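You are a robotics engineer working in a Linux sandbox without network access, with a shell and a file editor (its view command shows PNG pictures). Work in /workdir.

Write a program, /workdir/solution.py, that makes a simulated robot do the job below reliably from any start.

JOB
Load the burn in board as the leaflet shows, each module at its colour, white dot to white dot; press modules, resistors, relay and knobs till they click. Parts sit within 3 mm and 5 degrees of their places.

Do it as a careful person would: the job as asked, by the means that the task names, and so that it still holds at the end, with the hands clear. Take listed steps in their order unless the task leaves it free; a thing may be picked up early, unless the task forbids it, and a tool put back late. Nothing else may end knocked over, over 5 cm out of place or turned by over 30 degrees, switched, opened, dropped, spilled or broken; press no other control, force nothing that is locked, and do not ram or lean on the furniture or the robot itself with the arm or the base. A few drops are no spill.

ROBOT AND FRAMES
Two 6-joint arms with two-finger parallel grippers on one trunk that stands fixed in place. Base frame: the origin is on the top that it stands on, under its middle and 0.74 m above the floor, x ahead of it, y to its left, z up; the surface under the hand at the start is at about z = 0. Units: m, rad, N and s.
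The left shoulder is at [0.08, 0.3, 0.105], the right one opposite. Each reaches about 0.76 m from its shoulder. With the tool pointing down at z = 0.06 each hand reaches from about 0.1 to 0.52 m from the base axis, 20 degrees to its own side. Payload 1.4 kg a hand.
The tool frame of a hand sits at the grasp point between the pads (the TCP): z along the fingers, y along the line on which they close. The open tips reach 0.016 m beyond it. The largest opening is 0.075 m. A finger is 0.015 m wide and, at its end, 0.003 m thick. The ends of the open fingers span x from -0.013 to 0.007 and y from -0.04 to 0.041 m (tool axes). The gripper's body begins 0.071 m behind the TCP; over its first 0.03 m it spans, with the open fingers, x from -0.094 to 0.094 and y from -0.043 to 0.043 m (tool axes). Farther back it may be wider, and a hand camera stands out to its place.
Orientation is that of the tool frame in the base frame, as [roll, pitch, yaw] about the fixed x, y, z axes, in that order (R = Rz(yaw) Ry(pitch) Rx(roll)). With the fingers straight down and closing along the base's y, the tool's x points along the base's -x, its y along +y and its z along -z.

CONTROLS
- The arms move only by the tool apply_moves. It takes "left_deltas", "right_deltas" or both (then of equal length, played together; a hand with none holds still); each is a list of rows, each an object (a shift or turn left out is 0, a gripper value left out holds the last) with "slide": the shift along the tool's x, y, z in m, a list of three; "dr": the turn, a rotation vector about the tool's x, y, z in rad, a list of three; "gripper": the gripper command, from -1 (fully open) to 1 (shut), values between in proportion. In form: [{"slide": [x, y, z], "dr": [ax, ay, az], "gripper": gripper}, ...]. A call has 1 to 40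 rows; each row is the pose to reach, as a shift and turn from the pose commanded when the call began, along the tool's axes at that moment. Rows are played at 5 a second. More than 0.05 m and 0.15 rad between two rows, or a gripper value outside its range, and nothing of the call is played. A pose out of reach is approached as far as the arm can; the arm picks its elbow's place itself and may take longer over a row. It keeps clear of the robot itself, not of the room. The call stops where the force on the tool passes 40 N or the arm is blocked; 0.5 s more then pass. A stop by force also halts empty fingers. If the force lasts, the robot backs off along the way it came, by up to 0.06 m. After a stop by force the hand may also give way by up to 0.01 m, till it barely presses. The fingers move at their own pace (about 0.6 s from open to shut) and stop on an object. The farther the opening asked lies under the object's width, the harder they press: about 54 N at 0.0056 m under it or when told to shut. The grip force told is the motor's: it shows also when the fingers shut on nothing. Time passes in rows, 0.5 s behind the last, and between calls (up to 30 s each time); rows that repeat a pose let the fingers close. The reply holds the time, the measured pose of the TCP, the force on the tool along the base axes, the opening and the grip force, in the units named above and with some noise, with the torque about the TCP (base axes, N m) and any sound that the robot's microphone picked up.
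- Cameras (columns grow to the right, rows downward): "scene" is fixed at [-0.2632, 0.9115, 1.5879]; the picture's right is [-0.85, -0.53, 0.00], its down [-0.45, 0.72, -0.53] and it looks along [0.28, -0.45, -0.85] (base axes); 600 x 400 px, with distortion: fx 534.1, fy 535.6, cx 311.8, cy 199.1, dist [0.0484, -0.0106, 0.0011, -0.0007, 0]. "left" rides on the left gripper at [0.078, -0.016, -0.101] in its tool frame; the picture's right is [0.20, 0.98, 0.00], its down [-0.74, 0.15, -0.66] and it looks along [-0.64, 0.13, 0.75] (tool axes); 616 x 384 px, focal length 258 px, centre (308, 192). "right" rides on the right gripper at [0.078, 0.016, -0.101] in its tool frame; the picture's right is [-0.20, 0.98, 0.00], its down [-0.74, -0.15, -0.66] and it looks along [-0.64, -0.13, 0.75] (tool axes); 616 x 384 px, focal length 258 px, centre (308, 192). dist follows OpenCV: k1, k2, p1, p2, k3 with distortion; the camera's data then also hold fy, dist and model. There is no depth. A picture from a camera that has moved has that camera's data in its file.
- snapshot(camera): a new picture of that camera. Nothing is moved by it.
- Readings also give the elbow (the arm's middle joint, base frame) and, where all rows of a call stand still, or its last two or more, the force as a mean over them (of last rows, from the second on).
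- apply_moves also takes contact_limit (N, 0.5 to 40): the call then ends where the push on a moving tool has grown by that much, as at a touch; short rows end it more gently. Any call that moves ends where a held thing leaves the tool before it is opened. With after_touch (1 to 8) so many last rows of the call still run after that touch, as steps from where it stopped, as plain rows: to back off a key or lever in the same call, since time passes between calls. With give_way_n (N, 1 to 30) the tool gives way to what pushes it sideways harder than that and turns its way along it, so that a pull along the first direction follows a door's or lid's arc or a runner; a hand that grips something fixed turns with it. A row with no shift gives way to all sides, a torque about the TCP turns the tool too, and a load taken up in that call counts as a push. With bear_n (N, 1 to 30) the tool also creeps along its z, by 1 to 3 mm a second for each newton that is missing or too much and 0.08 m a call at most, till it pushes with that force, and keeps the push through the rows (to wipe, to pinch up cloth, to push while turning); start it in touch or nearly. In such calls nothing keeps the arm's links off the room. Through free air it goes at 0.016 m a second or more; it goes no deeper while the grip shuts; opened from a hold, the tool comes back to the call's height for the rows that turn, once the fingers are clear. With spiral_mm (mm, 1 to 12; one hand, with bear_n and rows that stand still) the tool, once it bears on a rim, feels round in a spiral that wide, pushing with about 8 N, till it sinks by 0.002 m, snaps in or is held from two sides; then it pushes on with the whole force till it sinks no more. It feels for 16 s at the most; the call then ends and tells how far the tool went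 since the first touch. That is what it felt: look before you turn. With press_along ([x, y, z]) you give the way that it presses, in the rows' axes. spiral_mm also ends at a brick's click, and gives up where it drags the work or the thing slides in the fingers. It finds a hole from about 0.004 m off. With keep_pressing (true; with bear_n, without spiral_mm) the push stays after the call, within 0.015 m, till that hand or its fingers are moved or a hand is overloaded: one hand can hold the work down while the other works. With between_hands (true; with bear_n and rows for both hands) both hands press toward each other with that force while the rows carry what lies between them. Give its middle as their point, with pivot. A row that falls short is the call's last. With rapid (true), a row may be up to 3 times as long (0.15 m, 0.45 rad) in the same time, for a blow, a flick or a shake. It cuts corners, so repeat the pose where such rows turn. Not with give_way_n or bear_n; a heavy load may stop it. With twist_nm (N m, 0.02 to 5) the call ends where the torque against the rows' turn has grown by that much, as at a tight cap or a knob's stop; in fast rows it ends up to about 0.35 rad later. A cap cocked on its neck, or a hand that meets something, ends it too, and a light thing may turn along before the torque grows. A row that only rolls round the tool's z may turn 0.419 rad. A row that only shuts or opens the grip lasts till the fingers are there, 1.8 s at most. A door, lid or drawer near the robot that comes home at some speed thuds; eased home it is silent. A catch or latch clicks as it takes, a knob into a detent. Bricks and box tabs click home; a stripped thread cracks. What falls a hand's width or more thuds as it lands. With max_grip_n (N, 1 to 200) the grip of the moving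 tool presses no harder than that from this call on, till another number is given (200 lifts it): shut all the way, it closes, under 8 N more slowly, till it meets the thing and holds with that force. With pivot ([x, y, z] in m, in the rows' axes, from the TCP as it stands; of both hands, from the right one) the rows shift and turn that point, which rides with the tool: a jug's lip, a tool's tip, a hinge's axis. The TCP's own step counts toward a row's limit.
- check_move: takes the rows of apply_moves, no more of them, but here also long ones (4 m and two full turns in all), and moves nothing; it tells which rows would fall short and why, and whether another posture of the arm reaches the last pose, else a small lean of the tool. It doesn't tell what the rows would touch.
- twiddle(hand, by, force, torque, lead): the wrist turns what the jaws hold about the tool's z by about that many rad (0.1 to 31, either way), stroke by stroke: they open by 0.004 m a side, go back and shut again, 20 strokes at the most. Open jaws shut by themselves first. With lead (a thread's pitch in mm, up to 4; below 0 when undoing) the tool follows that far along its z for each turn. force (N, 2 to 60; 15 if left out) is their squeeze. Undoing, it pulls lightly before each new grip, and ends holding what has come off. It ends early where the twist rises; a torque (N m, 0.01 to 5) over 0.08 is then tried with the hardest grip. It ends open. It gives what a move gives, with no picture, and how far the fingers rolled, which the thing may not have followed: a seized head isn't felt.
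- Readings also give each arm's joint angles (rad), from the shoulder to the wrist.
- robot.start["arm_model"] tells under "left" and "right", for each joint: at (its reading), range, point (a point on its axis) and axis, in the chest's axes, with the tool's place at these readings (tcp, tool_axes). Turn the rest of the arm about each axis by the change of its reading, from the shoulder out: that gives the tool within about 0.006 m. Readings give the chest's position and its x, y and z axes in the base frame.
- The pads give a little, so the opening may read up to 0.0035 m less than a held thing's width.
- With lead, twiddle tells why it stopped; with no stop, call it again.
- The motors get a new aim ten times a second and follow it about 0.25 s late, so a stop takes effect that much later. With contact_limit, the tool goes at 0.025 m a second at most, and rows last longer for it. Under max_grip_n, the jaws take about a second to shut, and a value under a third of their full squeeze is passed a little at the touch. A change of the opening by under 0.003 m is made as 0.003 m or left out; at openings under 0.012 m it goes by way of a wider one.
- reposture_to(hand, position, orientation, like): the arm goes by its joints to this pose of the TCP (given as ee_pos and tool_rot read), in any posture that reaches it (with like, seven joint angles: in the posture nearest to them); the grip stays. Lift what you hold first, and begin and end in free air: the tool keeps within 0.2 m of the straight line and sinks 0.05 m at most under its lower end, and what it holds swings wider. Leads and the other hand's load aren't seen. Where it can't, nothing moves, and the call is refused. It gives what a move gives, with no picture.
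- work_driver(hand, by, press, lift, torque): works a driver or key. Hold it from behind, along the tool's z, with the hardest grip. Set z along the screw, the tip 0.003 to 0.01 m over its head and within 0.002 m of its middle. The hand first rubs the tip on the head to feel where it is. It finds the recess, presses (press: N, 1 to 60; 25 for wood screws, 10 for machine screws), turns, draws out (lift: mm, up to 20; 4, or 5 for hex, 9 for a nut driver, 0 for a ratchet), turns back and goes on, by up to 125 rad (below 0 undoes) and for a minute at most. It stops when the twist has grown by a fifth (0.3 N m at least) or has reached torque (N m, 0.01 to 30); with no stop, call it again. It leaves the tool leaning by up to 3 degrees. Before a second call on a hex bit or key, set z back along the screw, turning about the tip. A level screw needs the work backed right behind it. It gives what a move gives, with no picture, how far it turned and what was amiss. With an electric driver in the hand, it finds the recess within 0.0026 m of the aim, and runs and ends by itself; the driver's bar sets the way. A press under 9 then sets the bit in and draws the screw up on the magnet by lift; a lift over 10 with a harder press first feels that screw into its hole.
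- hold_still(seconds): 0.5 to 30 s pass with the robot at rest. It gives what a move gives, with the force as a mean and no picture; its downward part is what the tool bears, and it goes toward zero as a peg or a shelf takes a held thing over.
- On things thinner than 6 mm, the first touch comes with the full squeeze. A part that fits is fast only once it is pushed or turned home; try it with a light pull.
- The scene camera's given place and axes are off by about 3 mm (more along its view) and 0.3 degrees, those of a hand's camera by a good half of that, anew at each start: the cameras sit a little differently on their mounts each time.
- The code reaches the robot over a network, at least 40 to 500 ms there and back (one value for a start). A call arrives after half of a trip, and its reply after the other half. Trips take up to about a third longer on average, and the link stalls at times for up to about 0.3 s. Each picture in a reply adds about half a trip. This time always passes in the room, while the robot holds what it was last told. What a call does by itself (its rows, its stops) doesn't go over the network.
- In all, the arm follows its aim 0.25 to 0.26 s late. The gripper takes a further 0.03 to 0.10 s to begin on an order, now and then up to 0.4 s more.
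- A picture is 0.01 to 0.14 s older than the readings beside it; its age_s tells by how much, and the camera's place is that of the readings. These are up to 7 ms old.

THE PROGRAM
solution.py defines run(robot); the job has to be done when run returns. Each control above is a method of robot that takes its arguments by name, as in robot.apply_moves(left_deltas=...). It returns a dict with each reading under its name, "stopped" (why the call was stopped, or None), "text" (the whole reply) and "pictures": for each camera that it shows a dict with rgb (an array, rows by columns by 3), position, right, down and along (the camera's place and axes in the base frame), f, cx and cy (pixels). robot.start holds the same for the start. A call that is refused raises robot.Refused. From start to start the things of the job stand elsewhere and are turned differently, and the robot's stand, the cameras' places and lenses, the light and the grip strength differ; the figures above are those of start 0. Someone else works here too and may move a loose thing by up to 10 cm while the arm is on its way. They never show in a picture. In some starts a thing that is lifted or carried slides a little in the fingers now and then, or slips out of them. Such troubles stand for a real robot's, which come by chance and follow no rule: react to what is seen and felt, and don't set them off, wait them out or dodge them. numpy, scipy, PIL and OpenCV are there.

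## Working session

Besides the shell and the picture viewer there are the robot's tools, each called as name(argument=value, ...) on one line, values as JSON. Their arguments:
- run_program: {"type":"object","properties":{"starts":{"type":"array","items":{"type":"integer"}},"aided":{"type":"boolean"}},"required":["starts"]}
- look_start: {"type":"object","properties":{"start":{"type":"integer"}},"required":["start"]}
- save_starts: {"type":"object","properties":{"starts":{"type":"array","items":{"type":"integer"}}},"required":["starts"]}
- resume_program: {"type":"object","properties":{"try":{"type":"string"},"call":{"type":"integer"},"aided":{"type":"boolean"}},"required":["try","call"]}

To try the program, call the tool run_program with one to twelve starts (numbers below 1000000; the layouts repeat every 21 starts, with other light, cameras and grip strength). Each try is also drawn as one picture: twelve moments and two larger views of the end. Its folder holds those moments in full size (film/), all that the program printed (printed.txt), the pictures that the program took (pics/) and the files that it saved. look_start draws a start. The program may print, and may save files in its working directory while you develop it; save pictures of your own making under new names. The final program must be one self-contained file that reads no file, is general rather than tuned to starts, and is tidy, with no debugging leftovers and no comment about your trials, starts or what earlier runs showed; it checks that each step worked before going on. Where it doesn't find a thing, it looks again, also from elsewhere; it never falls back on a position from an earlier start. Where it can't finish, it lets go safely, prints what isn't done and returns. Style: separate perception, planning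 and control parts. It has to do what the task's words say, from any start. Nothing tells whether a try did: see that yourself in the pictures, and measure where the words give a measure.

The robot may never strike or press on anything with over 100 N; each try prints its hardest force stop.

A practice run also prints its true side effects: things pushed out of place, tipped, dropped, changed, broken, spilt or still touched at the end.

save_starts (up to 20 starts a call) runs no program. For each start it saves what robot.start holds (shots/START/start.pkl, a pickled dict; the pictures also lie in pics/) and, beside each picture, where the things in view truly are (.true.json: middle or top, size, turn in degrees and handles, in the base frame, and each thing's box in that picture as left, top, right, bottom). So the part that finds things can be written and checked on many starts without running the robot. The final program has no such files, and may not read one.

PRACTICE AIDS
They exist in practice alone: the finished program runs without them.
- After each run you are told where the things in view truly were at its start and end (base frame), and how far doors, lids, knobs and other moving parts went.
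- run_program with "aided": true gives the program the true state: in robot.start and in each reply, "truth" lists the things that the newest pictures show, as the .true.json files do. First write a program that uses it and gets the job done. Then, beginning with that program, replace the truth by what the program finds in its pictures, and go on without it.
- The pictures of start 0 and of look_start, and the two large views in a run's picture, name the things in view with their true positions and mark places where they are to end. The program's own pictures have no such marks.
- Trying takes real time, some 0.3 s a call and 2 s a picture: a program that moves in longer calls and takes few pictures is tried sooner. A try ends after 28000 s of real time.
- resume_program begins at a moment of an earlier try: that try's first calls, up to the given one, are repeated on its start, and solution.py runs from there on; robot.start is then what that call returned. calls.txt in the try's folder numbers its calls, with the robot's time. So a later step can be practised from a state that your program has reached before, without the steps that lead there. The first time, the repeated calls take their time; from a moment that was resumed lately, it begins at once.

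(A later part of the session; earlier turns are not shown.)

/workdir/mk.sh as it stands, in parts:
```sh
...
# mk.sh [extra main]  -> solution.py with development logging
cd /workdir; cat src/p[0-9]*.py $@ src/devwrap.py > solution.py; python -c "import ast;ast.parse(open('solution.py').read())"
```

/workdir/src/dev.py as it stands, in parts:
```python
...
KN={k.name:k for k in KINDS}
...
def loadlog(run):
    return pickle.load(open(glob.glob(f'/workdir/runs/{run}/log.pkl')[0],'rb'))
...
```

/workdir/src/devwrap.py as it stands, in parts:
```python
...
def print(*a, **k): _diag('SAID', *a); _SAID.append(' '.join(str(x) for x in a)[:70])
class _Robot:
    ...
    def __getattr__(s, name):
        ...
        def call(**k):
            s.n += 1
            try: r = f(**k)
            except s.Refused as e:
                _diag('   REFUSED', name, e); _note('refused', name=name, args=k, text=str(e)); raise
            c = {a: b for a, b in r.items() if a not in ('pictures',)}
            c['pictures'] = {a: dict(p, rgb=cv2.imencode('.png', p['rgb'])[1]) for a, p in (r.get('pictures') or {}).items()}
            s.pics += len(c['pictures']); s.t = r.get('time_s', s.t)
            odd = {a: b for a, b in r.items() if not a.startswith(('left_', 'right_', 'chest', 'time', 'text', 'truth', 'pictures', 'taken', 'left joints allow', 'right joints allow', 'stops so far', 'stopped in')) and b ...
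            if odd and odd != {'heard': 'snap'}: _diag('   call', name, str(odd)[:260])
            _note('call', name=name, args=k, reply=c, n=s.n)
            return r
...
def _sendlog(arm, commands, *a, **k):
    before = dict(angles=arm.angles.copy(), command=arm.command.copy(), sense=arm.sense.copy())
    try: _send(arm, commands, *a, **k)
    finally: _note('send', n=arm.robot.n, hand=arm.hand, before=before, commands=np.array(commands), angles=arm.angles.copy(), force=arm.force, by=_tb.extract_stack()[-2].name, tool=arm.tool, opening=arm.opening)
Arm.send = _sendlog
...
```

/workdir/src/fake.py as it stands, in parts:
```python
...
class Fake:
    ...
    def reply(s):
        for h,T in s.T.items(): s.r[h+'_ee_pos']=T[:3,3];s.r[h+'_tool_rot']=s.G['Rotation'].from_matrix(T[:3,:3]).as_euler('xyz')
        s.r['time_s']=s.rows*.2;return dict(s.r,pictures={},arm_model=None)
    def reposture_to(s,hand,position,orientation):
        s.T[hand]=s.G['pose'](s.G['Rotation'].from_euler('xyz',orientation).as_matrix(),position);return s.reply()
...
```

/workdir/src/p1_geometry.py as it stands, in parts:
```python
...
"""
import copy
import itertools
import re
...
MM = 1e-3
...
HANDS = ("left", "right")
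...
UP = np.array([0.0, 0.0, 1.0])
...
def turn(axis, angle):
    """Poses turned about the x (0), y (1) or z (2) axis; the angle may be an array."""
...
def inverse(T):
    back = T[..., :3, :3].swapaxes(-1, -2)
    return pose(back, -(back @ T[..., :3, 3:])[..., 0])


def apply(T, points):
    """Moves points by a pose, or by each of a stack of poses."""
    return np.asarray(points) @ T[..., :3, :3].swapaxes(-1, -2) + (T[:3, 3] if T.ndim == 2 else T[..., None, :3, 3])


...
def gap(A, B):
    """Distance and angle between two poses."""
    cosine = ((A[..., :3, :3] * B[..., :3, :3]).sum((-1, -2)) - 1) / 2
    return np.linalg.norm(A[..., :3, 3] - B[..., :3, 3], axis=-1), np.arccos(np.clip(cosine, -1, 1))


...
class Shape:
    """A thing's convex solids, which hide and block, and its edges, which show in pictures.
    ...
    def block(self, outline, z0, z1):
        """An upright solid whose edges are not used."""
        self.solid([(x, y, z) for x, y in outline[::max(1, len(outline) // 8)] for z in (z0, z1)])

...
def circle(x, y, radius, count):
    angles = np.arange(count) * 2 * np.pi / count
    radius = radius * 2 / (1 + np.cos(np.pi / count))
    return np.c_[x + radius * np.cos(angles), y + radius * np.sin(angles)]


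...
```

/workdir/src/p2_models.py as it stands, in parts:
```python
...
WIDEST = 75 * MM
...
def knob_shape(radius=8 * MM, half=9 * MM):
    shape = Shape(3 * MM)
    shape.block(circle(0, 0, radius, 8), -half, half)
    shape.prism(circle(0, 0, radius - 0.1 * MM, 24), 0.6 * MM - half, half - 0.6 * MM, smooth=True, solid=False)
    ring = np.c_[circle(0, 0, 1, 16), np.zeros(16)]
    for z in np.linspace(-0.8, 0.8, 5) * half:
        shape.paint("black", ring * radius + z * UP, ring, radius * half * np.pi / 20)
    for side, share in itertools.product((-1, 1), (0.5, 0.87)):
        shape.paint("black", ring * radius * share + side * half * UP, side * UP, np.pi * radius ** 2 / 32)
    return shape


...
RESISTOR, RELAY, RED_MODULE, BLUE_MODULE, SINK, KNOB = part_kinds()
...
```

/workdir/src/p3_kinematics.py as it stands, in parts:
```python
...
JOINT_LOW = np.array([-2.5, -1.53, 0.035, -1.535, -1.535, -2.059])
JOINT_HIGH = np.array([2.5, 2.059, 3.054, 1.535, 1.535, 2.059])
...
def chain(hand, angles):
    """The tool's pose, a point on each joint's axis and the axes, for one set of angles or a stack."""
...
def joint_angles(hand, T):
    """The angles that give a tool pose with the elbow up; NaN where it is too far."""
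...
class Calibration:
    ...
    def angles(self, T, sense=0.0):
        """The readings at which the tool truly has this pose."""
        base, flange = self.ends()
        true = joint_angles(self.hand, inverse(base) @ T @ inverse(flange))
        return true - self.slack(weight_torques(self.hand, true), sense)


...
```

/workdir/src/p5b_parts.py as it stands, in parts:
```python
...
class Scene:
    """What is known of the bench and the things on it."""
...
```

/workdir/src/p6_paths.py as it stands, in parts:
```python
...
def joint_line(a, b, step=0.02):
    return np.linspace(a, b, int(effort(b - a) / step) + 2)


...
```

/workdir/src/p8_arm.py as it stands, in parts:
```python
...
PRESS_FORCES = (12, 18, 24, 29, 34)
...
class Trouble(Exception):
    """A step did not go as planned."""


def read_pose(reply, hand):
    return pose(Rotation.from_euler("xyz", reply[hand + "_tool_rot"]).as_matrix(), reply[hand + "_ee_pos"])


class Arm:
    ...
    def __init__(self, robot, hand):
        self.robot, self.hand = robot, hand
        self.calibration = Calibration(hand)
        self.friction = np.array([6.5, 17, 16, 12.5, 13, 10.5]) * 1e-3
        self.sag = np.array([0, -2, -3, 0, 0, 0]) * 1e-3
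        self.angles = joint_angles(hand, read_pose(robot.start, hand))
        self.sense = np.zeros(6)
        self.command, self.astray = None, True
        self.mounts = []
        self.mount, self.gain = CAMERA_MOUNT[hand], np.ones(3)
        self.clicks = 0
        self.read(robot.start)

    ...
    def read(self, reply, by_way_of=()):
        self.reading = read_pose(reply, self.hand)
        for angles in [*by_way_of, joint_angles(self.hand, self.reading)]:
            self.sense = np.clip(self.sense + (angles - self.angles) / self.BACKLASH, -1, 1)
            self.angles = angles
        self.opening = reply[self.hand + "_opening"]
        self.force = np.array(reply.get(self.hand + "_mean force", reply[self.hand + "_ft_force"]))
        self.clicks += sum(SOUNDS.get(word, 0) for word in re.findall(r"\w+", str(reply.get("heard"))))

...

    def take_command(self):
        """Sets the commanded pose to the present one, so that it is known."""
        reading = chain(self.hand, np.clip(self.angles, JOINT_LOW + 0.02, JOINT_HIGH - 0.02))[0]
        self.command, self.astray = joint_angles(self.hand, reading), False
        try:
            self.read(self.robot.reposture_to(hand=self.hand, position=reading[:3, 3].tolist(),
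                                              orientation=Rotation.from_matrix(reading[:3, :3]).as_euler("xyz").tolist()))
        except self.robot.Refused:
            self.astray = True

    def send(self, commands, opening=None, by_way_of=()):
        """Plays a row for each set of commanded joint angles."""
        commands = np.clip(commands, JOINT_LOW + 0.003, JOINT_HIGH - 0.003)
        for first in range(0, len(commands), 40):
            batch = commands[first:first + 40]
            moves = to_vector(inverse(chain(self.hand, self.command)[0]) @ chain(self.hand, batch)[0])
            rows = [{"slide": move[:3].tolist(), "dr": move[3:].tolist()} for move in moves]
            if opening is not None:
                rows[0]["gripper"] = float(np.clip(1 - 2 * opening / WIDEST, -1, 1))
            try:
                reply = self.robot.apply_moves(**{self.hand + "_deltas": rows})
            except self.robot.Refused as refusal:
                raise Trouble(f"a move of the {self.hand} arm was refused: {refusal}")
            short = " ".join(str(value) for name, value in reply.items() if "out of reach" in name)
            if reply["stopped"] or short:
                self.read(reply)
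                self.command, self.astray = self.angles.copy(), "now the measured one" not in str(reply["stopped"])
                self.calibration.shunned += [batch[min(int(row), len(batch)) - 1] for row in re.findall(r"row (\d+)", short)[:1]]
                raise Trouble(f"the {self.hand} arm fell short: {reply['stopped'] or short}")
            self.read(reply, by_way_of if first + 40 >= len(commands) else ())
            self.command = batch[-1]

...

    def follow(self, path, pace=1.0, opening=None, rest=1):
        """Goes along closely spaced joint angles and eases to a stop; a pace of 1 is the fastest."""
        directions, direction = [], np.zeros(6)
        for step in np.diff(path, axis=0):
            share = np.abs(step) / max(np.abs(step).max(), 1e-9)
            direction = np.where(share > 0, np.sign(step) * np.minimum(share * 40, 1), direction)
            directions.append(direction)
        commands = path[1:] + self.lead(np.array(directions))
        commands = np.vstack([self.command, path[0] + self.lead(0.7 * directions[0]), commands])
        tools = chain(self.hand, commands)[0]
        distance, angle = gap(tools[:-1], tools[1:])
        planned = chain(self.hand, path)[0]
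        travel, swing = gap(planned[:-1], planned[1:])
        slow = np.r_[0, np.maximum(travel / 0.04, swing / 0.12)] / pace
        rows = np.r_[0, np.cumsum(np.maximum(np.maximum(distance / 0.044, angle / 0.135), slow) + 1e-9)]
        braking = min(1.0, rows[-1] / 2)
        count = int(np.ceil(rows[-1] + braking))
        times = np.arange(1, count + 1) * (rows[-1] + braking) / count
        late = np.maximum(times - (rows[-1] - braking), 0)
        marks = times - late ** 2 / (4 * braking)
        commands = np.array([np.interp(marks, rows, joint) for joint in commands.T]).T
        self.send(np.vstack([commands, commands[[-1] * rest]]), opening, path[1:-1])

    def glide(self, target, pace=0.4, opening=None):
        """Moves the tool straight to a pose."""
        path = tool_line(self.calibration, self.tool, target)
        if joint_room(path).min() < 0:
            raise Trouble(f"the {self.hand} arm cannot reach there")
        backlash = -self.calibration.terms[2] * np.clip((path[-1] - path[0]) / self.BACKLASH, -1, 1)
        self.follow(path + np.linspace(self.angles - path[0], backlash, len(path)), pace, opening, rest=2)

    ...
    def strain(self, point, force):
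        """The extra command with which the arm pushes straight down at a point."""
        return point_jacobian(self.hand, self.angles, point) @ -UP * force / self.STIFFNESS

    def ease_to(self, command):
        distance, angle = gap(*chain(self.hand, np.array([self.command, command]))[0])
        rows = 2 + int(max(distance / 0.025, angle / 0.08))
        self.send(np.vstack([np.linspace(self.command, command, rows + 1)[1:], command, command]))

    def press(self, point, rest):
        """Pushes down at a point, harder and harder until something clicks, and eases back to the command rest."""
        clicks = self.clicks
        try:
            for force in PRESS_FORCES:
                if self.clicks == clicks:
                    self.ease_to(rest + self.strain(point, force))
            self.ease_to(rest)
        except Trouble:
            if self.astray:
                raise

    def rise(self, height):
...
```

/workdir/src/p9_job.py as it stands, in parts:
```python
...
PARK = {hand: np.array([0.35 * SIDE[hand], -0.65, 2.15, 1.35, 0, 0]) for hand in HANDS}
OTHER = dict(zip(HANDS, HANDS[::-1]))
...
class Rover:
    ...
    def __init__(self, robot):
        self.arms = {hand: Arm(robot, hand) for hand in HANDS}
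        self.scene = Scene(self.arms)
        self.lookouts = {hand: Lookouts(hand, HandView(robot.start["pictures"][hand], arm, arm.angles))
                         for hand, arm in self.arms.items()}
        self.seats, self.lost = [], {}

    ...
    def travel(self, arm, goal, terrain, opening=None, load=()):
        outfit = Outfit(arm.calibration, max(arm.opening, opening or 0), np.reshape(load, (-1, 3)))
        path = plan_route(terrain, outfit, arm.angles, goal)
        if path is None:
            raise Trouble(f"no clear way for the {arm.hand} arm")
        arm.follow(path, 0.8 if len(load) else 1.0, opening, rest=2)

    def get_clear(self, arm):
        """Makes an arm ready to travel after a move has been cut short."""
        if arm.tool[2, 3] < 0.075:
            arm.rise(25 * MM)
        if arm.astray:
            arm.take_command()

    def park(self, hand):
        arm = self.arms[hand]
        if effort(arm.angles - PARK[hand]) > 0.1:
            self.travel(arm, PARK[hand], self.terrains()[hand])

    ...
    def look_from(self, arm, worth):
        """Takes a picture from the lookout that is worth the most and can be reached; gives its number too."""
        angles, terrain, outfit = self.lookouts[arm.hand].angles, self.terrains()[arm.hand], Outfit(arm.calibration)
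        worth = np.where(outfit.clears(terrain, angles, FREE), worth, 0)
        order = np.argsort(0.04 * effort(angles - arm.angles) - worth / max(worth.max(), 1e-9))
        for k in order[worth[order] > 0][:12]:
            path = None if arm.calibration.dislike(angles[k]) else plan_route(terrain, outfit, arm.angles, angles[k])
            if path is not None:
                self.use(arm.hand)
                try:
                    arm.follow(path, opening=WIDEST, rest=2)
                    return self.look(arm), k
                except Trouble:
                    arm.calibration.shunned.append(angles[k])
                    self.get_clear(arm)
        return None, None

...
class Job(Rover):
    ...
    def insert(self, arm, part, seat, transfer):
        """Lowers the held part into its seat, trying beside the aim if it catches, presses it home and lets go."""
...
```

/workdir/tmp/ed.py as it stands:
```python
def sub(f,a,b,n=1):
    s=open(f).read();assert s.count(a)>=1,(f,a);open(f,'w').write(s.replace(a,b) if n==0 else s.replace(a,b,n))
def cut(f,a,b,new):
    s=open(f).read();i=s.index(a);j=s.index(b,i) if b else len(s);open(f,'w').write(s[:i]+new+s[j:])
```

View /workdir/tmp/a.png

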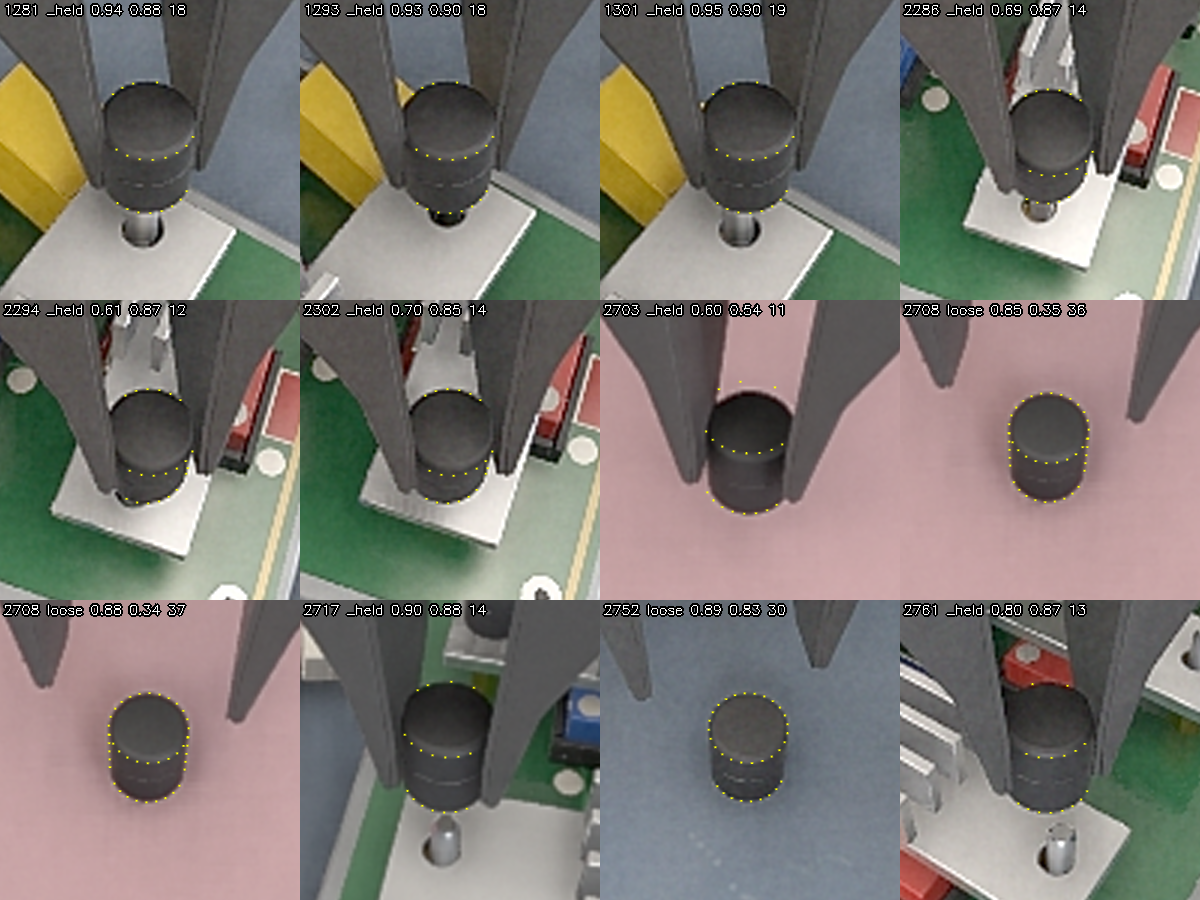

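```bash
cd /workdir && cat > tmp/t1.py <<'EOF'
import sys;sys.path.insert(0,'/workdir/src')
from dev import *
L=loadlog(sys.argv[1]);seen=None
for e in L['log']:
    if e['kind']=='call' and e['name']=='snapshot' and int(sys.argv[3])<=e['n']<=int(sys.argv[4]):
        ts=[(t['centre'],t['tilt']) for t in e['reply'].get('truth') or [] if sys.argv[2] in t['name']]
        if ts!=seen: print(e['n'],ts)
        seen=ts
EOF
python tmp/t1.py 014_start0 knob 1040 1400; sed -n 215,232p runs/014_start0/diag.txt | cut -c1-200; python - <<'EOF'
import sys;sys.path.insert(0,'/workdir/src')
from dev import *
L=loadlog('014_start0');print([(t['centre'],t['tilt']) for t in L['start']['truth'] if 'knob' in t['name']])
EOF
```

```text
1047 [([0.324, -0.217, 0.009], 0), ([0.338, -0.122, 0.009], 0), ([0.414, -0.134, 0.009], 0)]
1059 [([0.324, -0.217, 0.009], 0), ([0.338, -0.122, 0.009], 0)]
994  pick heat sink right at 0.255 -0.356 0.010 tilt 5>5 w30 cost 1.6 final 1 l0.94+0.9
1019   lined up held moved 0.5mm 0.3deg, board off 3.2mm h0.84+0.8 B0.81/447 h0.85+0.8 B0.77/410 h0.85+0.8 B0.80/438
1040   lined up held moved 0.0mm 0.6deg, board off 3.3mm h0.84+0.8 B0.80/431 h0.84+0.8 B0.79/432
1047 heat sink 2: clicked 0 home 1 B0.80/545 s0.93+0.9
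1057  pick knob left at 0.297 -0.108 0.009 tilt 0>0 w16 cost 1.7 final 1 l0.71+0.8
1062   lined up held moved 0.3mm 0.5deg, board off 1.3mm h0.73+0.9 B0.77/659 h0.72+0.9 B0.78/610
1067   pressed 1 steps
1069 knob 1: clicked 1 home 1
1082  pick knob right at 0.406 -0.147 0.009 tilt 0>0 w16 cost 1.5 final 1 l0.90+0.9
1089   lined up h0.67+0.9 B0.77/564 h0.63+0.9 B0.77/601 h0.63+0.9 B0.78/625
1089 SAID knob 2: the knob in the fingers and the board do not both show
1094   down at 0.480 -0.140 h0.62+0.9
1104  pick knob right at 0.479 -0.134 0.009 tilt 0>0 w16 cost 1.4 final 1 l0.79+0.9
1121   lined up held moved 2.9mm 0.8deg, board off 2.0mm h0.91+0.9 B0.75/329 h0.80+0.9 B0.75/321
1141   lined up held moved 0.2mm 0.1deg, board off 1.6mm h0.85+0.9 B0.75/330 h0.93+0.9 B0.74/291
1162   lined up held moved 0.2mm 0.1deg, board off 2.3mm h0.91+0.9 B0.74/330 h0.97+0.9 B0.73/294
1178   lined up held moved 0.1mm 0.1deg, board off 1.7mm h0.88+0.9 B0.73/319 h0.93+0.9 B0.73/296
1198   lined up held moved 0.1mm 0.1deg, board off 1.8mm h0.87+0.9 B0.74/308 h0.93+0.9 B0.75/299
[([0.324, -0.217, 0.009], 0), ([0.338, -0.122, 0.009], 0)]
```

```bash
cd /workdir && cat > tmp/kt.py <<'EOF'
"trace of the held part's foot in the board frame: kt.py RUN lo hi"
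import sys;sys.path.insert(0,'/workdir/src')
from dev import *
run=sys.argv[1];lo,hi=map(int,sys.argv[2:4])
L=loadlog(run);V={e['n']:e for e in L['log'] if e['kind']=='view'};H=B=None
for e in L['log']:
    if e['kind']=='plan' and e['transfer']: P=e
    if e['kind']=='fit' and e['f']=='fit_held': H=V[e['n']]['mount']@e['pose'];w=e['what'];q=e['quality']
    if e['kind']=='fit' and e['f']=='fit_loaded_board': B=e['camera']@e['pose']
    if not lo<=e.get('n',0)<=hi or H is None or B is None: continue
    inb=inverse(P['board'])@P['transfer']['target']
    def foot(T): 
        M=inverse(B)@T@H;f=apply(inverse(inb),inb[:3,3]-KN[w].half[2]*UP);return (apply(M,f)-apply(inb,f))/MM,np.degrees(gap(M,inb)[1] if w!='knob' else np.arccos(M[2,2]))
    if e['kind']=='fit' and e['f']=='fit_loaded_board':
        d,a=foot(e['camera']@inverse(V[e['n']]['mount']));print(e['n'],'SIGHT',d.round(1),'%.1f'%a)
    if e['kind']=='send':
        d,a=foot(e['tool']);print(e['n'],e['by'][:6],len(e['commands']),d.round(1),'%.1f'%a,'F',np.round(e['force']),'lag',((e['commands'][-1]-e['angles'])*1e3).round().astype(int))
EOF
python tmp/kt.py 014_start0 2762 2802
```

```text
2762 follow 6 [-2.8  0.9 18.9] 0.8 F [-0.  0.  2.] lag [-10  22  28 -19 -14   9]
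2763 nudge 2 [ 0.6 -3.2 14.1] 1.5 F [-4. -3. -1.] lag [-4 18  3 -3 -2 13]
2764 nudge 2 [-0.1 -2.2 14.7] 1.2 F [-0. -2. -2.] lag [  0  -2   0 -23 -24 -13]
2765 nudge 2 [-1.3  1.3 17.2] 0.7 F [-2. -3. -1.] lag [ -1   0   8 -28 -22   1]
2766 nudge 2 [ 0.4 -1.8 17.5] 1.4 F [-3. -3. -1.] lag [  0  22   1   0  -5 -10]
2767 nudge 2 [-0.6 -0.6 14. ] 1.8 F [-3. -4. -1.] lag [ -1  18   4 -20   0  12]
2768 nudge 2 [-0.3 -0.3 14.7] 1.8 F [-2. -2. -3.] lag [  1   1  -3  -2 -16  -9]
2769 SIGHT [-1.  -0.4 14.5] 2.1
2770 nudge 2 [-2.1  0.1 16.4] 1.9 F [-3. -2. -2.] lag [-1 -3  7 -5 -4 10]
2771 nudge 2 [-0.8 -0.6 18.2] 2.6 F [-2. -4. -2.] lag [  0  16  14  -5 -18 -13]
2772 nudge 2 [-1.3  0.3 16.1] 2.9 F [-3. -4. -2.] lag [ 0 19  3 -1 -1  8]
2773 nudge 2 [-2.4  1.2 17. ] 1.8 F [4. 4. 2.] lag [  0 -25  37 -27 -17 -12]
2774 nudge 2 [ 0.5 -2.2 16.2] 2.8 F [-2. -4. -2.] lag [-1 25 -6  7 -3 11]
2775 nudge 2 [-1.5 -0.7 15.1] 2.7 F [-3. -3. -0.] lag [ -1  23   6 -21 -18  -5]
2776 follow 9 [-3.5 -1.2 10.3] 0.7 F [3. 4. 3.] lag [-11 -18  41 -39   2  10]
2777 follow 7 [-2.7 -1.   9.2] 0.6 F [1. 2. 8.] lag [-10  21  44 -46 -21   1]
2778 ease_t 4 [-2.5 -1.4  8.5] 0.5 F [ 2.  2. 11.] lag [-11  41  54 -65 -17   2]
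2779 ease_t 4 [-2.3 -1.3  9.1] 0.6 F [1. 2. 8.] lag [-10  23  41 -43 -21   1]
2780 follow 4 [-2.8 -0.6 17.2] 0.5 F [-3. -3. -1.] lag [ -9  16  -3   2 -19  -6]
2781 SIGHT [-4.1 -1.9 17.7] 0.6
2782 follow 4 [-6.5 -1.6 33.6] 1.0 F [ 0. -0. -2.] lag [ -3 -20   7  -4  -4  -1]
2783 SIGHT [-5.1 -0.9 32.7] 0.9
2784 follow 6 [-3.6  0.  18.7] 0.9 F [0. 1. 2.] lag [ -9  19  30 -22 -21   2]
2785 nudge 2 [ 1.1 -2.1 15.2] 1.1 F [-3. -3. -2.] lag [ -4  24  -3   3 -20   1]
2786 nudge 2 [ 0.4 -2.3 14. ] 1.3 F [-4. -3. -2.] lag [ -2  20   1 -26  -2  10]
2787 nudge 2 [-2.9  0.4 13.7] 0.4 F [-1. -2. -1.] lag [  0   0  -3 -17 -21  -8]
2788 nudge 2 [ 1.  -1.8 14.7] 1.4 F [-0. -2. -2.] lag [ -1  -1  -3   4 -22   2]
2789 nudge 2 [-0.8 -0.7 16.4] 1.0 F [-1. -2. -2.] lag [  0  -4   7 -25  -3  14]
2790 nudge 2 [-0.5 -0.4 16.5] 1.0 F [-3. -2. -2.] lag [ 0 23 -2 -1 -2  9]
2791 SIGHT [-0.5 -0.  17.2] 1.0
2792 follow 5 [-4.2 -0.7 17.4] 0.7 F [3. 4. 1.] lag [ -9 -24  37 -26   2  -8]
2793 nudge 2 [-0.5 -3.2 16.9] 1.3 F [-4. -3. -1.] lag [ -3  19   4  -2 -23  -1]
2794 nudge 2 [ 0.7 -0.6 15.7] 1.4 F [-4. -4. -1.] lag [ -3  25  -2 -19 -19  -1]
2795 nudge 2 [-1.5 -0.1 14.1] 1.3 F [-3. -5. -2.] lag [  0  21   4 -22  -4  -5]
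2796 nudge 2 [ 0.9 -2.1 16.8] 2.1 F [-2. -3. -2.] lag [-1 -3  6 -5  0 10]
2797 nudge 2 [-0.1 -0.9 17.3] 1.8 F [-3. -4. -2.] lag [  0  23   1 -21 -17 -12]
2798 nudge 2 [-1.6  0.1 13.7] 2.2 F [-3. -4. -2.] lag [  0  17   6 -26  -2  16]
2799 follow 8 [-3.3 -0.6 10.4] 0.7 F [3. 4. 3.] lag [-10 -13  35 -32   5   0]
2800 follow 7 [-3.  -0.1  9.3] 0.6 F [1. 3. 7.] lag [ -9  21  44 -43 -19  11]
2801 ease_t 4 [-3.  -0.1  9. ] 0.6 F [ 2.  3. 12.] lag [ -9  40  57 -65 -15  12]
2802 ease_t 4 [-2.9 -0.   9.2] 0.6 F [1. 2. 9.] lag [ -9  21  44 -43 -19  11]
```

```bash
cd /workdir && cat > tmp/lag.py <<'EOF'
"sag and friction over a run, from the ends of free moves"
import sys;sys.path.insert(0,'/workdir/src')
from dev import *
for run in sys.argv[1:]:
  L=loadlog(run)
  for hand in HANDS:
    rows=[];print(run,hand)
    def flush(why):
        if len(rows)>14:
            lag=np.array([r[0] for r in rows]);s=np.array([r[1] for r in rows]);sag=[];fr=[];sd=[]
            for j in range(6):
                p,m=lag[s[:,j]>0,j],lag[s[:,j]<0,j];a,b=(np.median(x) if len(x) else np.nan for x in (p,m));sag.append((a+b)/2);fr.append((a-b)/2);sd.append(np.median(abs(np.r_[p-a,m-b]))*1.5)
            print('  n',rows[0][2],rows[-1][2],'sag',np.round(np.array(sag)*1e3),'fr',np.round(np.array(fr)*1e3),'sd',np.round(np.array(sd)*1e3,1),why)
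        rows.clear()
    for e in L['log']:
        if e['kind']=='call' and (e['name']=='reposture_to' and e['args']['hand']==hand or e['reply'].get('stopped') and hand+'_deltas' in e['args']): flush(e['name']+str(e['reply'].get('stopped'))[:30])
        if e['kind']=='send' and e['hand']==hand and e['by'] in('follow','nudge'):
            c=e['commands'];d=e['angles']-e['before']['angles']
            s=np.sign(d)*(abs(d)>.003)
            if len(c)>6: s=s*(np.sign(c[-1]-c[-5])==s)
            rows.append((c[-1]-e['angles'],s,e['n']))
    flush('end')
EOF
python tmp/lag.py 014_start0 014_start1 014_start2 014_start3
```

```text
014_start0 left
  n 2 121 sag [-1. -0. -3. -1.  2.  2.] fr [ 6. 17. 16. 13. 12.  9.] sd [3.7 6.7 3.  2.7 5.6 2.8] apply_movesstopped in row 32 (left hand):
  n 122 815 sag [-0. -2. -2. -0. -2. -0.] fr [ 6. 19. 16. 13. 14. 10.] sd [2.5 6.6 5.2 4.9 3.8 3.1] apply_movesstopped in row 4 (left hand): 
  n 821 2750 sag [ 2. -3. -3.  0. -2. -0.] fr [ 4. 17. 16. 13. 11. 11.] sd [3.1 4.3 5.1 3.9 4.3 3.1] end
014_start0 right
  n 4 3065 sag [ -6.  -0.  17. -11. -10.   3.] fr [ 3. 18. 14. 11. 12.  9.] sd [ 3.4  7.4 12.4  9.4  4.4  3.3] end
014_start1 left
  n 2 318 sag [ -2.   1.   1.  -0. -11.   2.] fr [ 5. 16. 14. 12. 13. 12.] sd [ 4.9  8.2 11.2  5.9 10.4  5.1] apply_movesstopped in row 6 (left hand): 
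  n 320 552 sag [-1. -4.  3. -3.  0.  1.] fr [ 5. 16. 16. 13. 10. 11.] sd [3.3 5.5 5.7 4.1 2.3 3. ] apply_movesstopped in row 4 (left hand): 
  n 554 891 sag [-2. -0. -4. -2.  1. -1.] fr [ 4. 16. 16. 12. 10. 11.] sd [4.6 7.2 5.6 3.9 5.8 2.8] end
014_start1 right
  n 4 141 sag [ 0.  2. -1. -2. -0.  0.] fr [ 4. 12. 17. 14. 13. 12.] sd [2.5 6.4 6.6 7.9 4.3 4.8] apply_movesstopped in row 39 (right hand)
  n 142 823 sag [ 0. -0. -6. -0.  2. -5.] fr [ 5. 16. 16. 13. 12. 11.] sd [3.9 6.3 9.4 5.  5.  5. ] apply_movesstopped in row 6 (right hand):
  n 829 1176 sag [ 0. -1. -3. -1. -0. -1.] fr [ 4. 18. 17. 12. 11. 11.] sd [1.9 4.1 5.1 4.8 3.2 3.2] end
014_start2 left
  n 2 619 sag [-0. -2.  1. -3. -0.  0.] fr [ 6. 19. 15. 12. 10. 11.] sd [3.7 6.9 6.  5.6 3.8 3. ] end
014_start2 right
  n 4 557 sag [-0. -0. -4.  0. -0. -1.] fr [ 7. 20. 16. 11. 11. 11.] sd [2.8 5.5 5.6 4.7 3.7 2.7] apply_movesstopped in row 5 (right hand):
  n 566 818 sag [ 0. -3. -4.  2.  0. -0.] fr [ 5. 19. 16. 11. 11. 11.] sd [4.1 5.5 5.6 5.3 2.7 3.1] end
014_start3 left
  n 2 1975 sag [  0.  -1. -15.  -3.  -1.   3.] fr [ 7. 19.  9. 10. 11.  9.] sd [13.8  6.6 12.2  7.1  6.   5.5] end
014_start3 right
  n 4 637 sag [-1. -3. -4. -1.  2.  0.] fr [ 5. 19. 15. 12. 10. 11.] sd [2.8 5.6 5.1 5.  3.5 3.7] apply_movesstopped in row 5 (right hand):
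  n 643 1187 sag [ 1. -5.  0. -1.  1.  0.] fr [ 7. 22. 11. 10. 11. 11.] sd [1.7 5.4 3.8 1.9 2.1 3.2] apply_movesstopped in row 5 (right hand):
  n 1193 2009 sag [-2. -3. -3. -0.  2.  1.] fr [ 6. 19. 14. 11. 11. 11.] sd [2.3 8.5 5.9 6.7 3.7 2.6] end
```

```bash
cd /workdir && cat > tmp/lag2.py <<'EOF'
"cartesian offset between believed command and reached pose, over a run"
import sys;sys.path.insert(0,'/workdir/src')
from dev import *
run,hand,lo,hi,step=sys.argv[1:6];L=loadlog(run);fr=np.array([5.5,18,16,12.5,12,10.5])*1e-3;sag=np.array([0,-2,-3,0,0,0])*1e-3;rows=[]
for e in L['log']:
    if e['kind']=='send' and e['hand']==hand and int(lo)<=e['n']<=int(hi) and e['by']=='follow':
        c=e['commands'];s=np.sign(c[-1]-c[max(-5,-len(c))])*(abs(e['angles']-e['before']['angles'])>.003)
        rows.append((e['n'],(c[-1]-e['angles']-sag-fr*s)*np.where(s==0,np.nan,1)*1e3,len(c)))
step=int(step)
import warnings;warnings.simplefilter('ignore')
for i in range(0,len(rows),step): print(rows[i][0],rows[i][2],np.nanmedian([r[1] for r in rows[i:i+step]],axis=0).round())
EOF
python tmp/lag2.py 014_start0 right 0 1200 12; echo; python tmp/lag2.py 014_start3 left 0 2000 30; echo;  python tmp/lag2.py 014_start1 left 0 320 8
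```

```text
4 9 [-2.  3. -1.  1.  2.  0.]
50 14 [ 3. -3. 12.  1.  4.  2.]
161 6 [ 1. -2. 10. -2.  9.  1.]
187 12 [ 5. -6. 11.  1. -0.  3.]
246 6 [ 3.  4.  8.  5. -0.  3.]
300 8 [-1. -2.  2. 10. -6.  6.]
349 18 [ 0.  3.  5.  8. -4.  7.]
398 27 [ 1. -2.  1. 10. -3.  3.]
434 9 [ 4. -0.  5.  7. -2.  3.]
483 10 [-2.  0.  3. 10. -5.  9.]
532 19 [-2. -3.  4.  9. -6.  7.]
569 12 [ 2. -1. 12.  6. -1.  6.]
690 16 [ 5. -8. 27. -8. -1.  1.]
853 8 [ -2.  -7.  25. -18.  -7.   4.]
907 9 [ -4.  -6.  26. -19.  -8.   4.]
954 4 [ -7.  -3.  16.  -8. -11.   8.]
1005 4 [ -3.  -8.  20. -13.  -7.   1.]
1073 5 [ -8.   5.  10.  -6. -14.   4.]
1099 7 [ -8.   1.  12.  -8. -13.   1.]
1148 4 [ -5.   5.  15. -11. -10.  -0.]

2 9 [-1.  3.  1. -2. -1.  1.]
81 14 [-2.  1. -2. -1. -2.  0.]
147 9 [-0.  2.  1. -2. -0. -1.]
203 6 [-0.  1. -1.  2. -2. -1.]
553 6 [ 1.  3. -3.  1.  0. -4.]
666 5 [ 10.   6. -15.  -2.   2.   3.]
807 4 [ 11.   7. -16.  -0.   2.   1.]
962 4 [ 12.   5. -19.  -1.   2.   2.]
1087 9 [  6.   4. -19.  -1.   1.   3.]
1231 6 [ -6.  -2. -10.  -2.  -0.   5.]
1410 4 [ -6.  -6.   5. -12.  -6.   8.]
1519 7 [ -7.  -4.   6. -13.  -5.   7.]
1630 9 [-6. -6.  1. -6. -6.  9.]
1776 5 [-11.  -5.   6. -15. -12.   9.]
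1904 4 [ -6.  -7.  12. -16. -12.  11.]

2 9 [ 1.  1.  0.  2. -1. -0.]
19 9 [ 4. 11.  0. -1. -3. -3.]
56 23 [-2.  1. -2.  0.  2.  1.]
73 7 [-1. -1.  1. -0. -1. -4.]
99 5 [ 3.  1. -6.  3. -2. -1.]
129 9 [-4.  4.  4.  3. -6. -3.]
204 9 [ -2.   2.   7.  -1. -17.   1.]
230 7 [ -6.  -3.  -3.   6. -14.   4.]
260 10 [ -0.  -6.  19.  -6. -14.   2.]
276 9 [ -4.   0.   9.  -2. -15.   3.]
293 9 [ -4.   8.   4.  -1. -14.   4.]
311 16 [ -1.   1.  17.  -5. -16.   1.]
```

```bash
cd /workdir && python tmp/lag2.py 014_start0 right 0 165 1 | head -30; python - <<'EOF'
import sys;sys.path.insert(0,'/workdir/src')
from dev import *
L=loadlog('014_start0');C={e['n']:e for e in L['log'] if e['kind']=='call'}
print(C[3]['args'],C[3]['reply']['text'][:900]);print([ (e['n'],round(e['reply']['time_s']-C[e['n']-1]['reply'].get('time_s',0),1)) for e in C.values() if e['name']=='reposture_to' and e['n']>1])
print(C[4]['reply']['text'][:1500])
EOF
```

```text
4 9 [-5. 10. -1.  3.  5.  3.]
28 16 [-0.  5. -2.  1. 10.  6.]
30 25 [  1. -23.  -3.   3.  -7.  -4.]
32 10 [ -1.   6.   6. -10.  -3.   1.]
34 38 [-2. -6.  1. -3.  4. -5.]
36 12 [-4. -1. -7.  3. -1. -3.]
38 7 [-9. -4. -1. -6.  6.  4.]
40 8 [ 1. 12.  5. -5.  7.  4.]
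42 8 [ 6. -7. -2. -1. -3. -1.]
44 8 [-5.  0. -1.  6.  9.  6.]
46 11 [-2.  5. nan  4. -5. -5.]
48 8 [ 3. 17.  0.  0. -1. -2.]
50 14 [ 1. 14. 13.  1.  2.  4.]
125 14 [ 6. -7.  7.  4.  7.  0.]
127 6 [ 1.  5.  7.  3.  4. -2.]
129 15 [ -2.  11.   1. -16.  -3.   4.]
144 12 [13. -3. 14.  1.  4. -4.]
146 5 [12. -0.  8. -1.  0.  1.]
148 5 [ 6. -5. 15. -8. nan nan]
153 7 [ 6. -2. 16.  5.  4.  2.]
154 25 [-8. -3. 11. -7. 20. 24.]
156 9 [-2. -3.  8.  6.  5. nan]
158 7 [-6. -8. 12.  4. nan nan]
159 20 [ 6. -4. 16. -7. -7.  4.]
161 6 [nan -2. 14. -7. nan nan]
162 7 [-7.  1.  7. -6. 21. 23.]
164 5 [ 2.  3. 10. -4. -3.  6.]
{'hand': 'right', 'position': [0.3983, -0.2946, 0.12449999999999992], 'orientation': [3.129, -0.009999999999999787, -3.129]} time_s: 4.2
left_ee_pos: [0.1839, 0.3445, 0.151]
left_tool_rot: [3.14, 0.323, -2.792]
left_ft_force: [1.7, -0.9, 1.6]
left_torque: [0.03, -0.02, 0.0]
left_opening: 0.0749
left_grip_force: 0.1
left_joint angles: [-0.342, -0.661, 0.0, 2.152, 1.33, 1.574, 0.007]
left_elbow: [-0.0739, 0.2519, 0.3131]
right_ee_pos: [0.3984, -0.2943, 0.1245]
right_tool_rot: [3.129, -0.009, -3.129]
right_ft_force: [-0.1, -0.8, 0.1]
right_torque: [0.01, 0.0, 0.0]
right_opening: 0.0749
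right_grip_force: 0.0
right_joint angles: [0.01, 0.445, 0.0, 1.285, 1.422, 1.559, -0.002]
right_elbow: [0.1939, -0.2982, 0.3429]
chest position: [0.0002, -0.0002, 0.1051]
chest axes: [[1.0, 0.0, 0.0], [0.0, 1.0, 0.0], [0.0, 0.0, 1.0]]
[(3, 0.8)]
time_s: 6.7
left_ee_pos: [0.1837, 0.3446, 0.1509]
left_tool_rot: [3.14, 0.323, -2.792]
left_ft_force: [2.2, -1.7, 2.2]
left_torque: [-0.01, -0.04, 0.04]
left_opening: 0.0749
left_grip_force: 0.0
left_joint angles: [-0.342, -0.661, 0.0, 2.152, 1.33, 1.574, 0.007]
left_elbow: [-0.0739, 0.2519, 0.3131]
right_ee_pos: [0.1797, -0.3434, 0.1502]
right_tool_rot: [-3.14, 0.302, 2.803]
right_ft_force: [1.3, 0.4, 1.5]
right_torque: [0.07, 0.05, 0.04]
right_opening: 0.0749
right_grip_force: 0.1
right_joint angles: [-0.346, -0.658, 0.0, 2.152, 1.347, 1.571, -0.005]
right_elbow: [-0.073, -0.252, 0.314]
right joints allow a turn about the tool's z of: [2.269, -2.269]
chest position: [0.0002, -0.0002, 0.1051]
chest axes: [[1.0, 0.0, 0.0], [0.0, 1.0, 0.0], [0.0, 0.0, 1.0]]
```

```bash
cd /workdir && rm -rf src_bak2 && cp -r src src_bak2 && PYTHONPATH=tmp python - <<'EOF'
from ed import *
f='src/p8_arm.py'
sub(f,'''    """A step did not go as planned."""
''','''    """A step did not go as planned."""


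class Slip(Trouble):
    """A move has ended since the held part left the fingers."""
''')
sub(f,'''        self.command, self.astray = None, True
''','''        self.command, self.astray, self.partner = self.angles, True, None
''')
sub(f,'''        self.force = np.array(reply.get(self.hand + "_mean force", reply[self.hand + "_ft_force"]))
''','')
cut(f,'    def take_command(self):','    def send(','''    def take_command(self):
        """Sets the commanded pose to the present one, so that it is known exactly."""
        reading = chain(self.hand, np.clip(self.angles, JOINT_LOW + 0.02, JOINT_HIGH - 0.02))[0]
        try:
            self.read(self.robot.reposture_to(hand=self.hand, position=reading[:3, 3].tolist(),
                                              orientation=Rotation.from_matrix(reading[:3, :3]).as_euler("xyz").tolist()))
        except self.robot.Refused:
            return
        self.command, self.astray = joint_angles(self.hand, reading), False

    def halt(self, reply):
        """Takes note of a move that was cut short; a stop resets the commands of both arms."""
        for arm in (self, self.partner) if reply["stopped"] else (self,):
            arm.read(reply)
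            arm.command, arm.astray = arm.angles.copy(), True

''')
sub(f,'''                self.read(reply)
                self.command, self.astray = self.angles.copy(), "now the measured one" not in str(reply["stopped"])
''','''                self.halt(reply)
''')
sub(f,'''                raise Trouble(f"the {self.hand} arm fell short: {reply['stopped'] or short}")
''','''                if "left the tool" in str(reply["stopped"]):
                    raise Slip(f"the part has slipped from the {self.hand} hand")
                raise Trouble(f"the {self.hand} arm fell short: {reply['stopped'] or short}")
''')
sub(f,'''    def follow(self, path, pace=1.0, opening=None, rest=1):''','''    def follow(self, path, pace, opening):''')
sub(f,'''np.vstack([commands, commands[[-1] * rest]]), opening, path[1:-1])
''','''np.vstack([commands, commands[[-1, -1]]]), opening, path[1:-1])

    def fly(self, path, pace=1.0, opening=None):
        """Follows a route through free air."""
        if self.astray:
            self.take_command()
        self.follow(path, pace, opening)
''')
sub(f,"pace, opening, rest=2)","pace, opening)")
sub(f,'''        clicks = self.clicks
        try:
            for force in PRESS_FORCES:
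                if self.clicks == clicks:
                    self.ease_to(rest + self.strain(point, force))
            self.ease_to(rest)
        except Trouble:
            if self.astray:
                raise
''','''        clicks = self.clicks
        with contextlib.suppress(Slip):
            for force in PRESS_FORCES:
                if self.clicks == clicks:
                    self.ease_to(rest + self.strain(point, force))
            self.ease_to(rest)
''')
sub('src/p1_geometry.py','import copy\n','import contextlib\nimport copy\n')
f='src/p9_job.py'
sub(f,'''        self.scene = Scene(self.arms)
''','''        for hand, arm in self.arms.items():
            arm.partner = self.arms[OTHER[hand]]
        self.scene = Scene(self.arms)
''')
sub(f,"arm.follow(path, 0.8 if len(load) else 1.0, opening, rest=2)","arm.fly(path, 0.8 if len(load) else 1.0, opening)")
sub(f,'''        if arm.astray:
            arm.take_command()

    def park''','''
    def park''')
sub(f,"arm.follow(path, opening=WIDEST, rest=2)","arm.fly(path, opening=WIDEST)")
sub(f,'''            arm.take_command()
            arm.follow(joint_line(arm.angles, PARK[arm.hand]))''','''            arm.fly(joint_line(arm.angles, PARK[arm.hand]))''')
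sub('src/devwrap.py',"force=arm.force,","force=_R.last[arm.hand + '_ft_force'],")
sub('src/devwrap.py',"            s.pics +=","            if 'left_ee_pos' in r: s.last = r\n            s.pics +=")
f='src/p2_models.py'
sub(f,"    shape = Shape(3 * MM)\n    shape.block(circle(0, 0, radius, 8)","    shape = Shape(2 * MM)\n    shape.block(circle(0, 0, radius, 8)")
sub(f,"radius - 0.1 * MM, 24)","radius - 0.1 * MM, 40)")
EOF
grep -n "stopped\|now the measured" runs/014_start*/diag.txt | grep call | cut -c1-230 | head -4; python - <<'EOF'
import sys;sys.path.insert(0,'/workdir/src')
from dev import *
for run in ['014_start0','014_start1','014_start2','014_start3']:
    L=loadlog(run);P=[e for e in L['log'] if e['kind']=='plan' and e['seat']=='relay 1'][0]
    for p,v in zip(P['parts'],P['allvotes']):
        if p[0]=='resistor': print(run[-1],np.round(v,1))
print([ (k,[j for j in range(8) if np.allclose(RESISTOR.same_look[k]@turn(2,np.pi),RESISTOR.same_look[j],atol=1e-6)]) for k in range(8)])
EOF
```

```text
runs/014_start0/diag.txt:37:122    call apply_moves {'stopped': 'stopped in row 32 (left hand): the held thing left the tool; the commanded pose is now the measured one'}
runs/014_start0/diag.txt:202:821    call apply_moves {'stopped': 'stopped in row 4 (left hand): the held thing left the tool; the commanded pose is now the measured one'}
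runs/014_start1/diag.txt:18:142    call apply_moves {'stopped': 'stopped in row 39 (right hand): the held thing left the tool; the commanded pose is now the measured one'}
runs/014_start1/diag.txt:57:320    call apply_moves {'stopped': 'stopped in row 6 (left hand): the held thing left the tool; the commanded pose is now the measured one'}
0 [-0.4 -0.4 -0.4  0.   1.1  0.   0.   0. ]
0 [-0.9 -0.6 -0.9  0.   2.8  0.   0.   0. ]
0 [-1.9 -1.8 -1.8  0.   4.9  0.   0.   0. ]
0 [ 3.4 -1.4 -1.3  0.  -1.3  0.   0.   0. ]
1 [21.3 -7.9 -7.1  0.  -7.8  0.   0.   0. ]
1 [13.  -5.8 -5.1  0.  -5.8  0.   0.   0. ]
1 [-1.7  7.5 -1.6  0.  -1.8  0.   0.   0. ]
1 [ 0.   0.   0.  -0.2  0.  -0.2 -0.2  0.5]
2 [-6.3 -6.2 21.3  0.  -5.9  0.   0.   0. ]
2 [-3.1 -3.3 -3.9  0.  11.1  0.   0.   0. ]
2 [23.2 -7.2 -4.7  0.  -6.6  0.   0.   0. ]
2 [21.8 -6.8 -5.5  0.  -6.8  0.   0.   0. ]
3 [-1.   2.5 -0.9  0.  -0.9  0.   0.   0. ]
3 [-1.4 -1.3 -1.4  0.   4.1  0.   0.   0. ]
3 [-1.5  4.8 -1.5  0.  -1.5  0.   0.   0. ]
3 [ 0.  0.  0. -1.  0. -1. -1.  3.]
[(0, [5]), (1, [6]), (2, [7]), (3, [4]), (4, [3]), (5, [0]), (6, [1]), (7, [2])]
```

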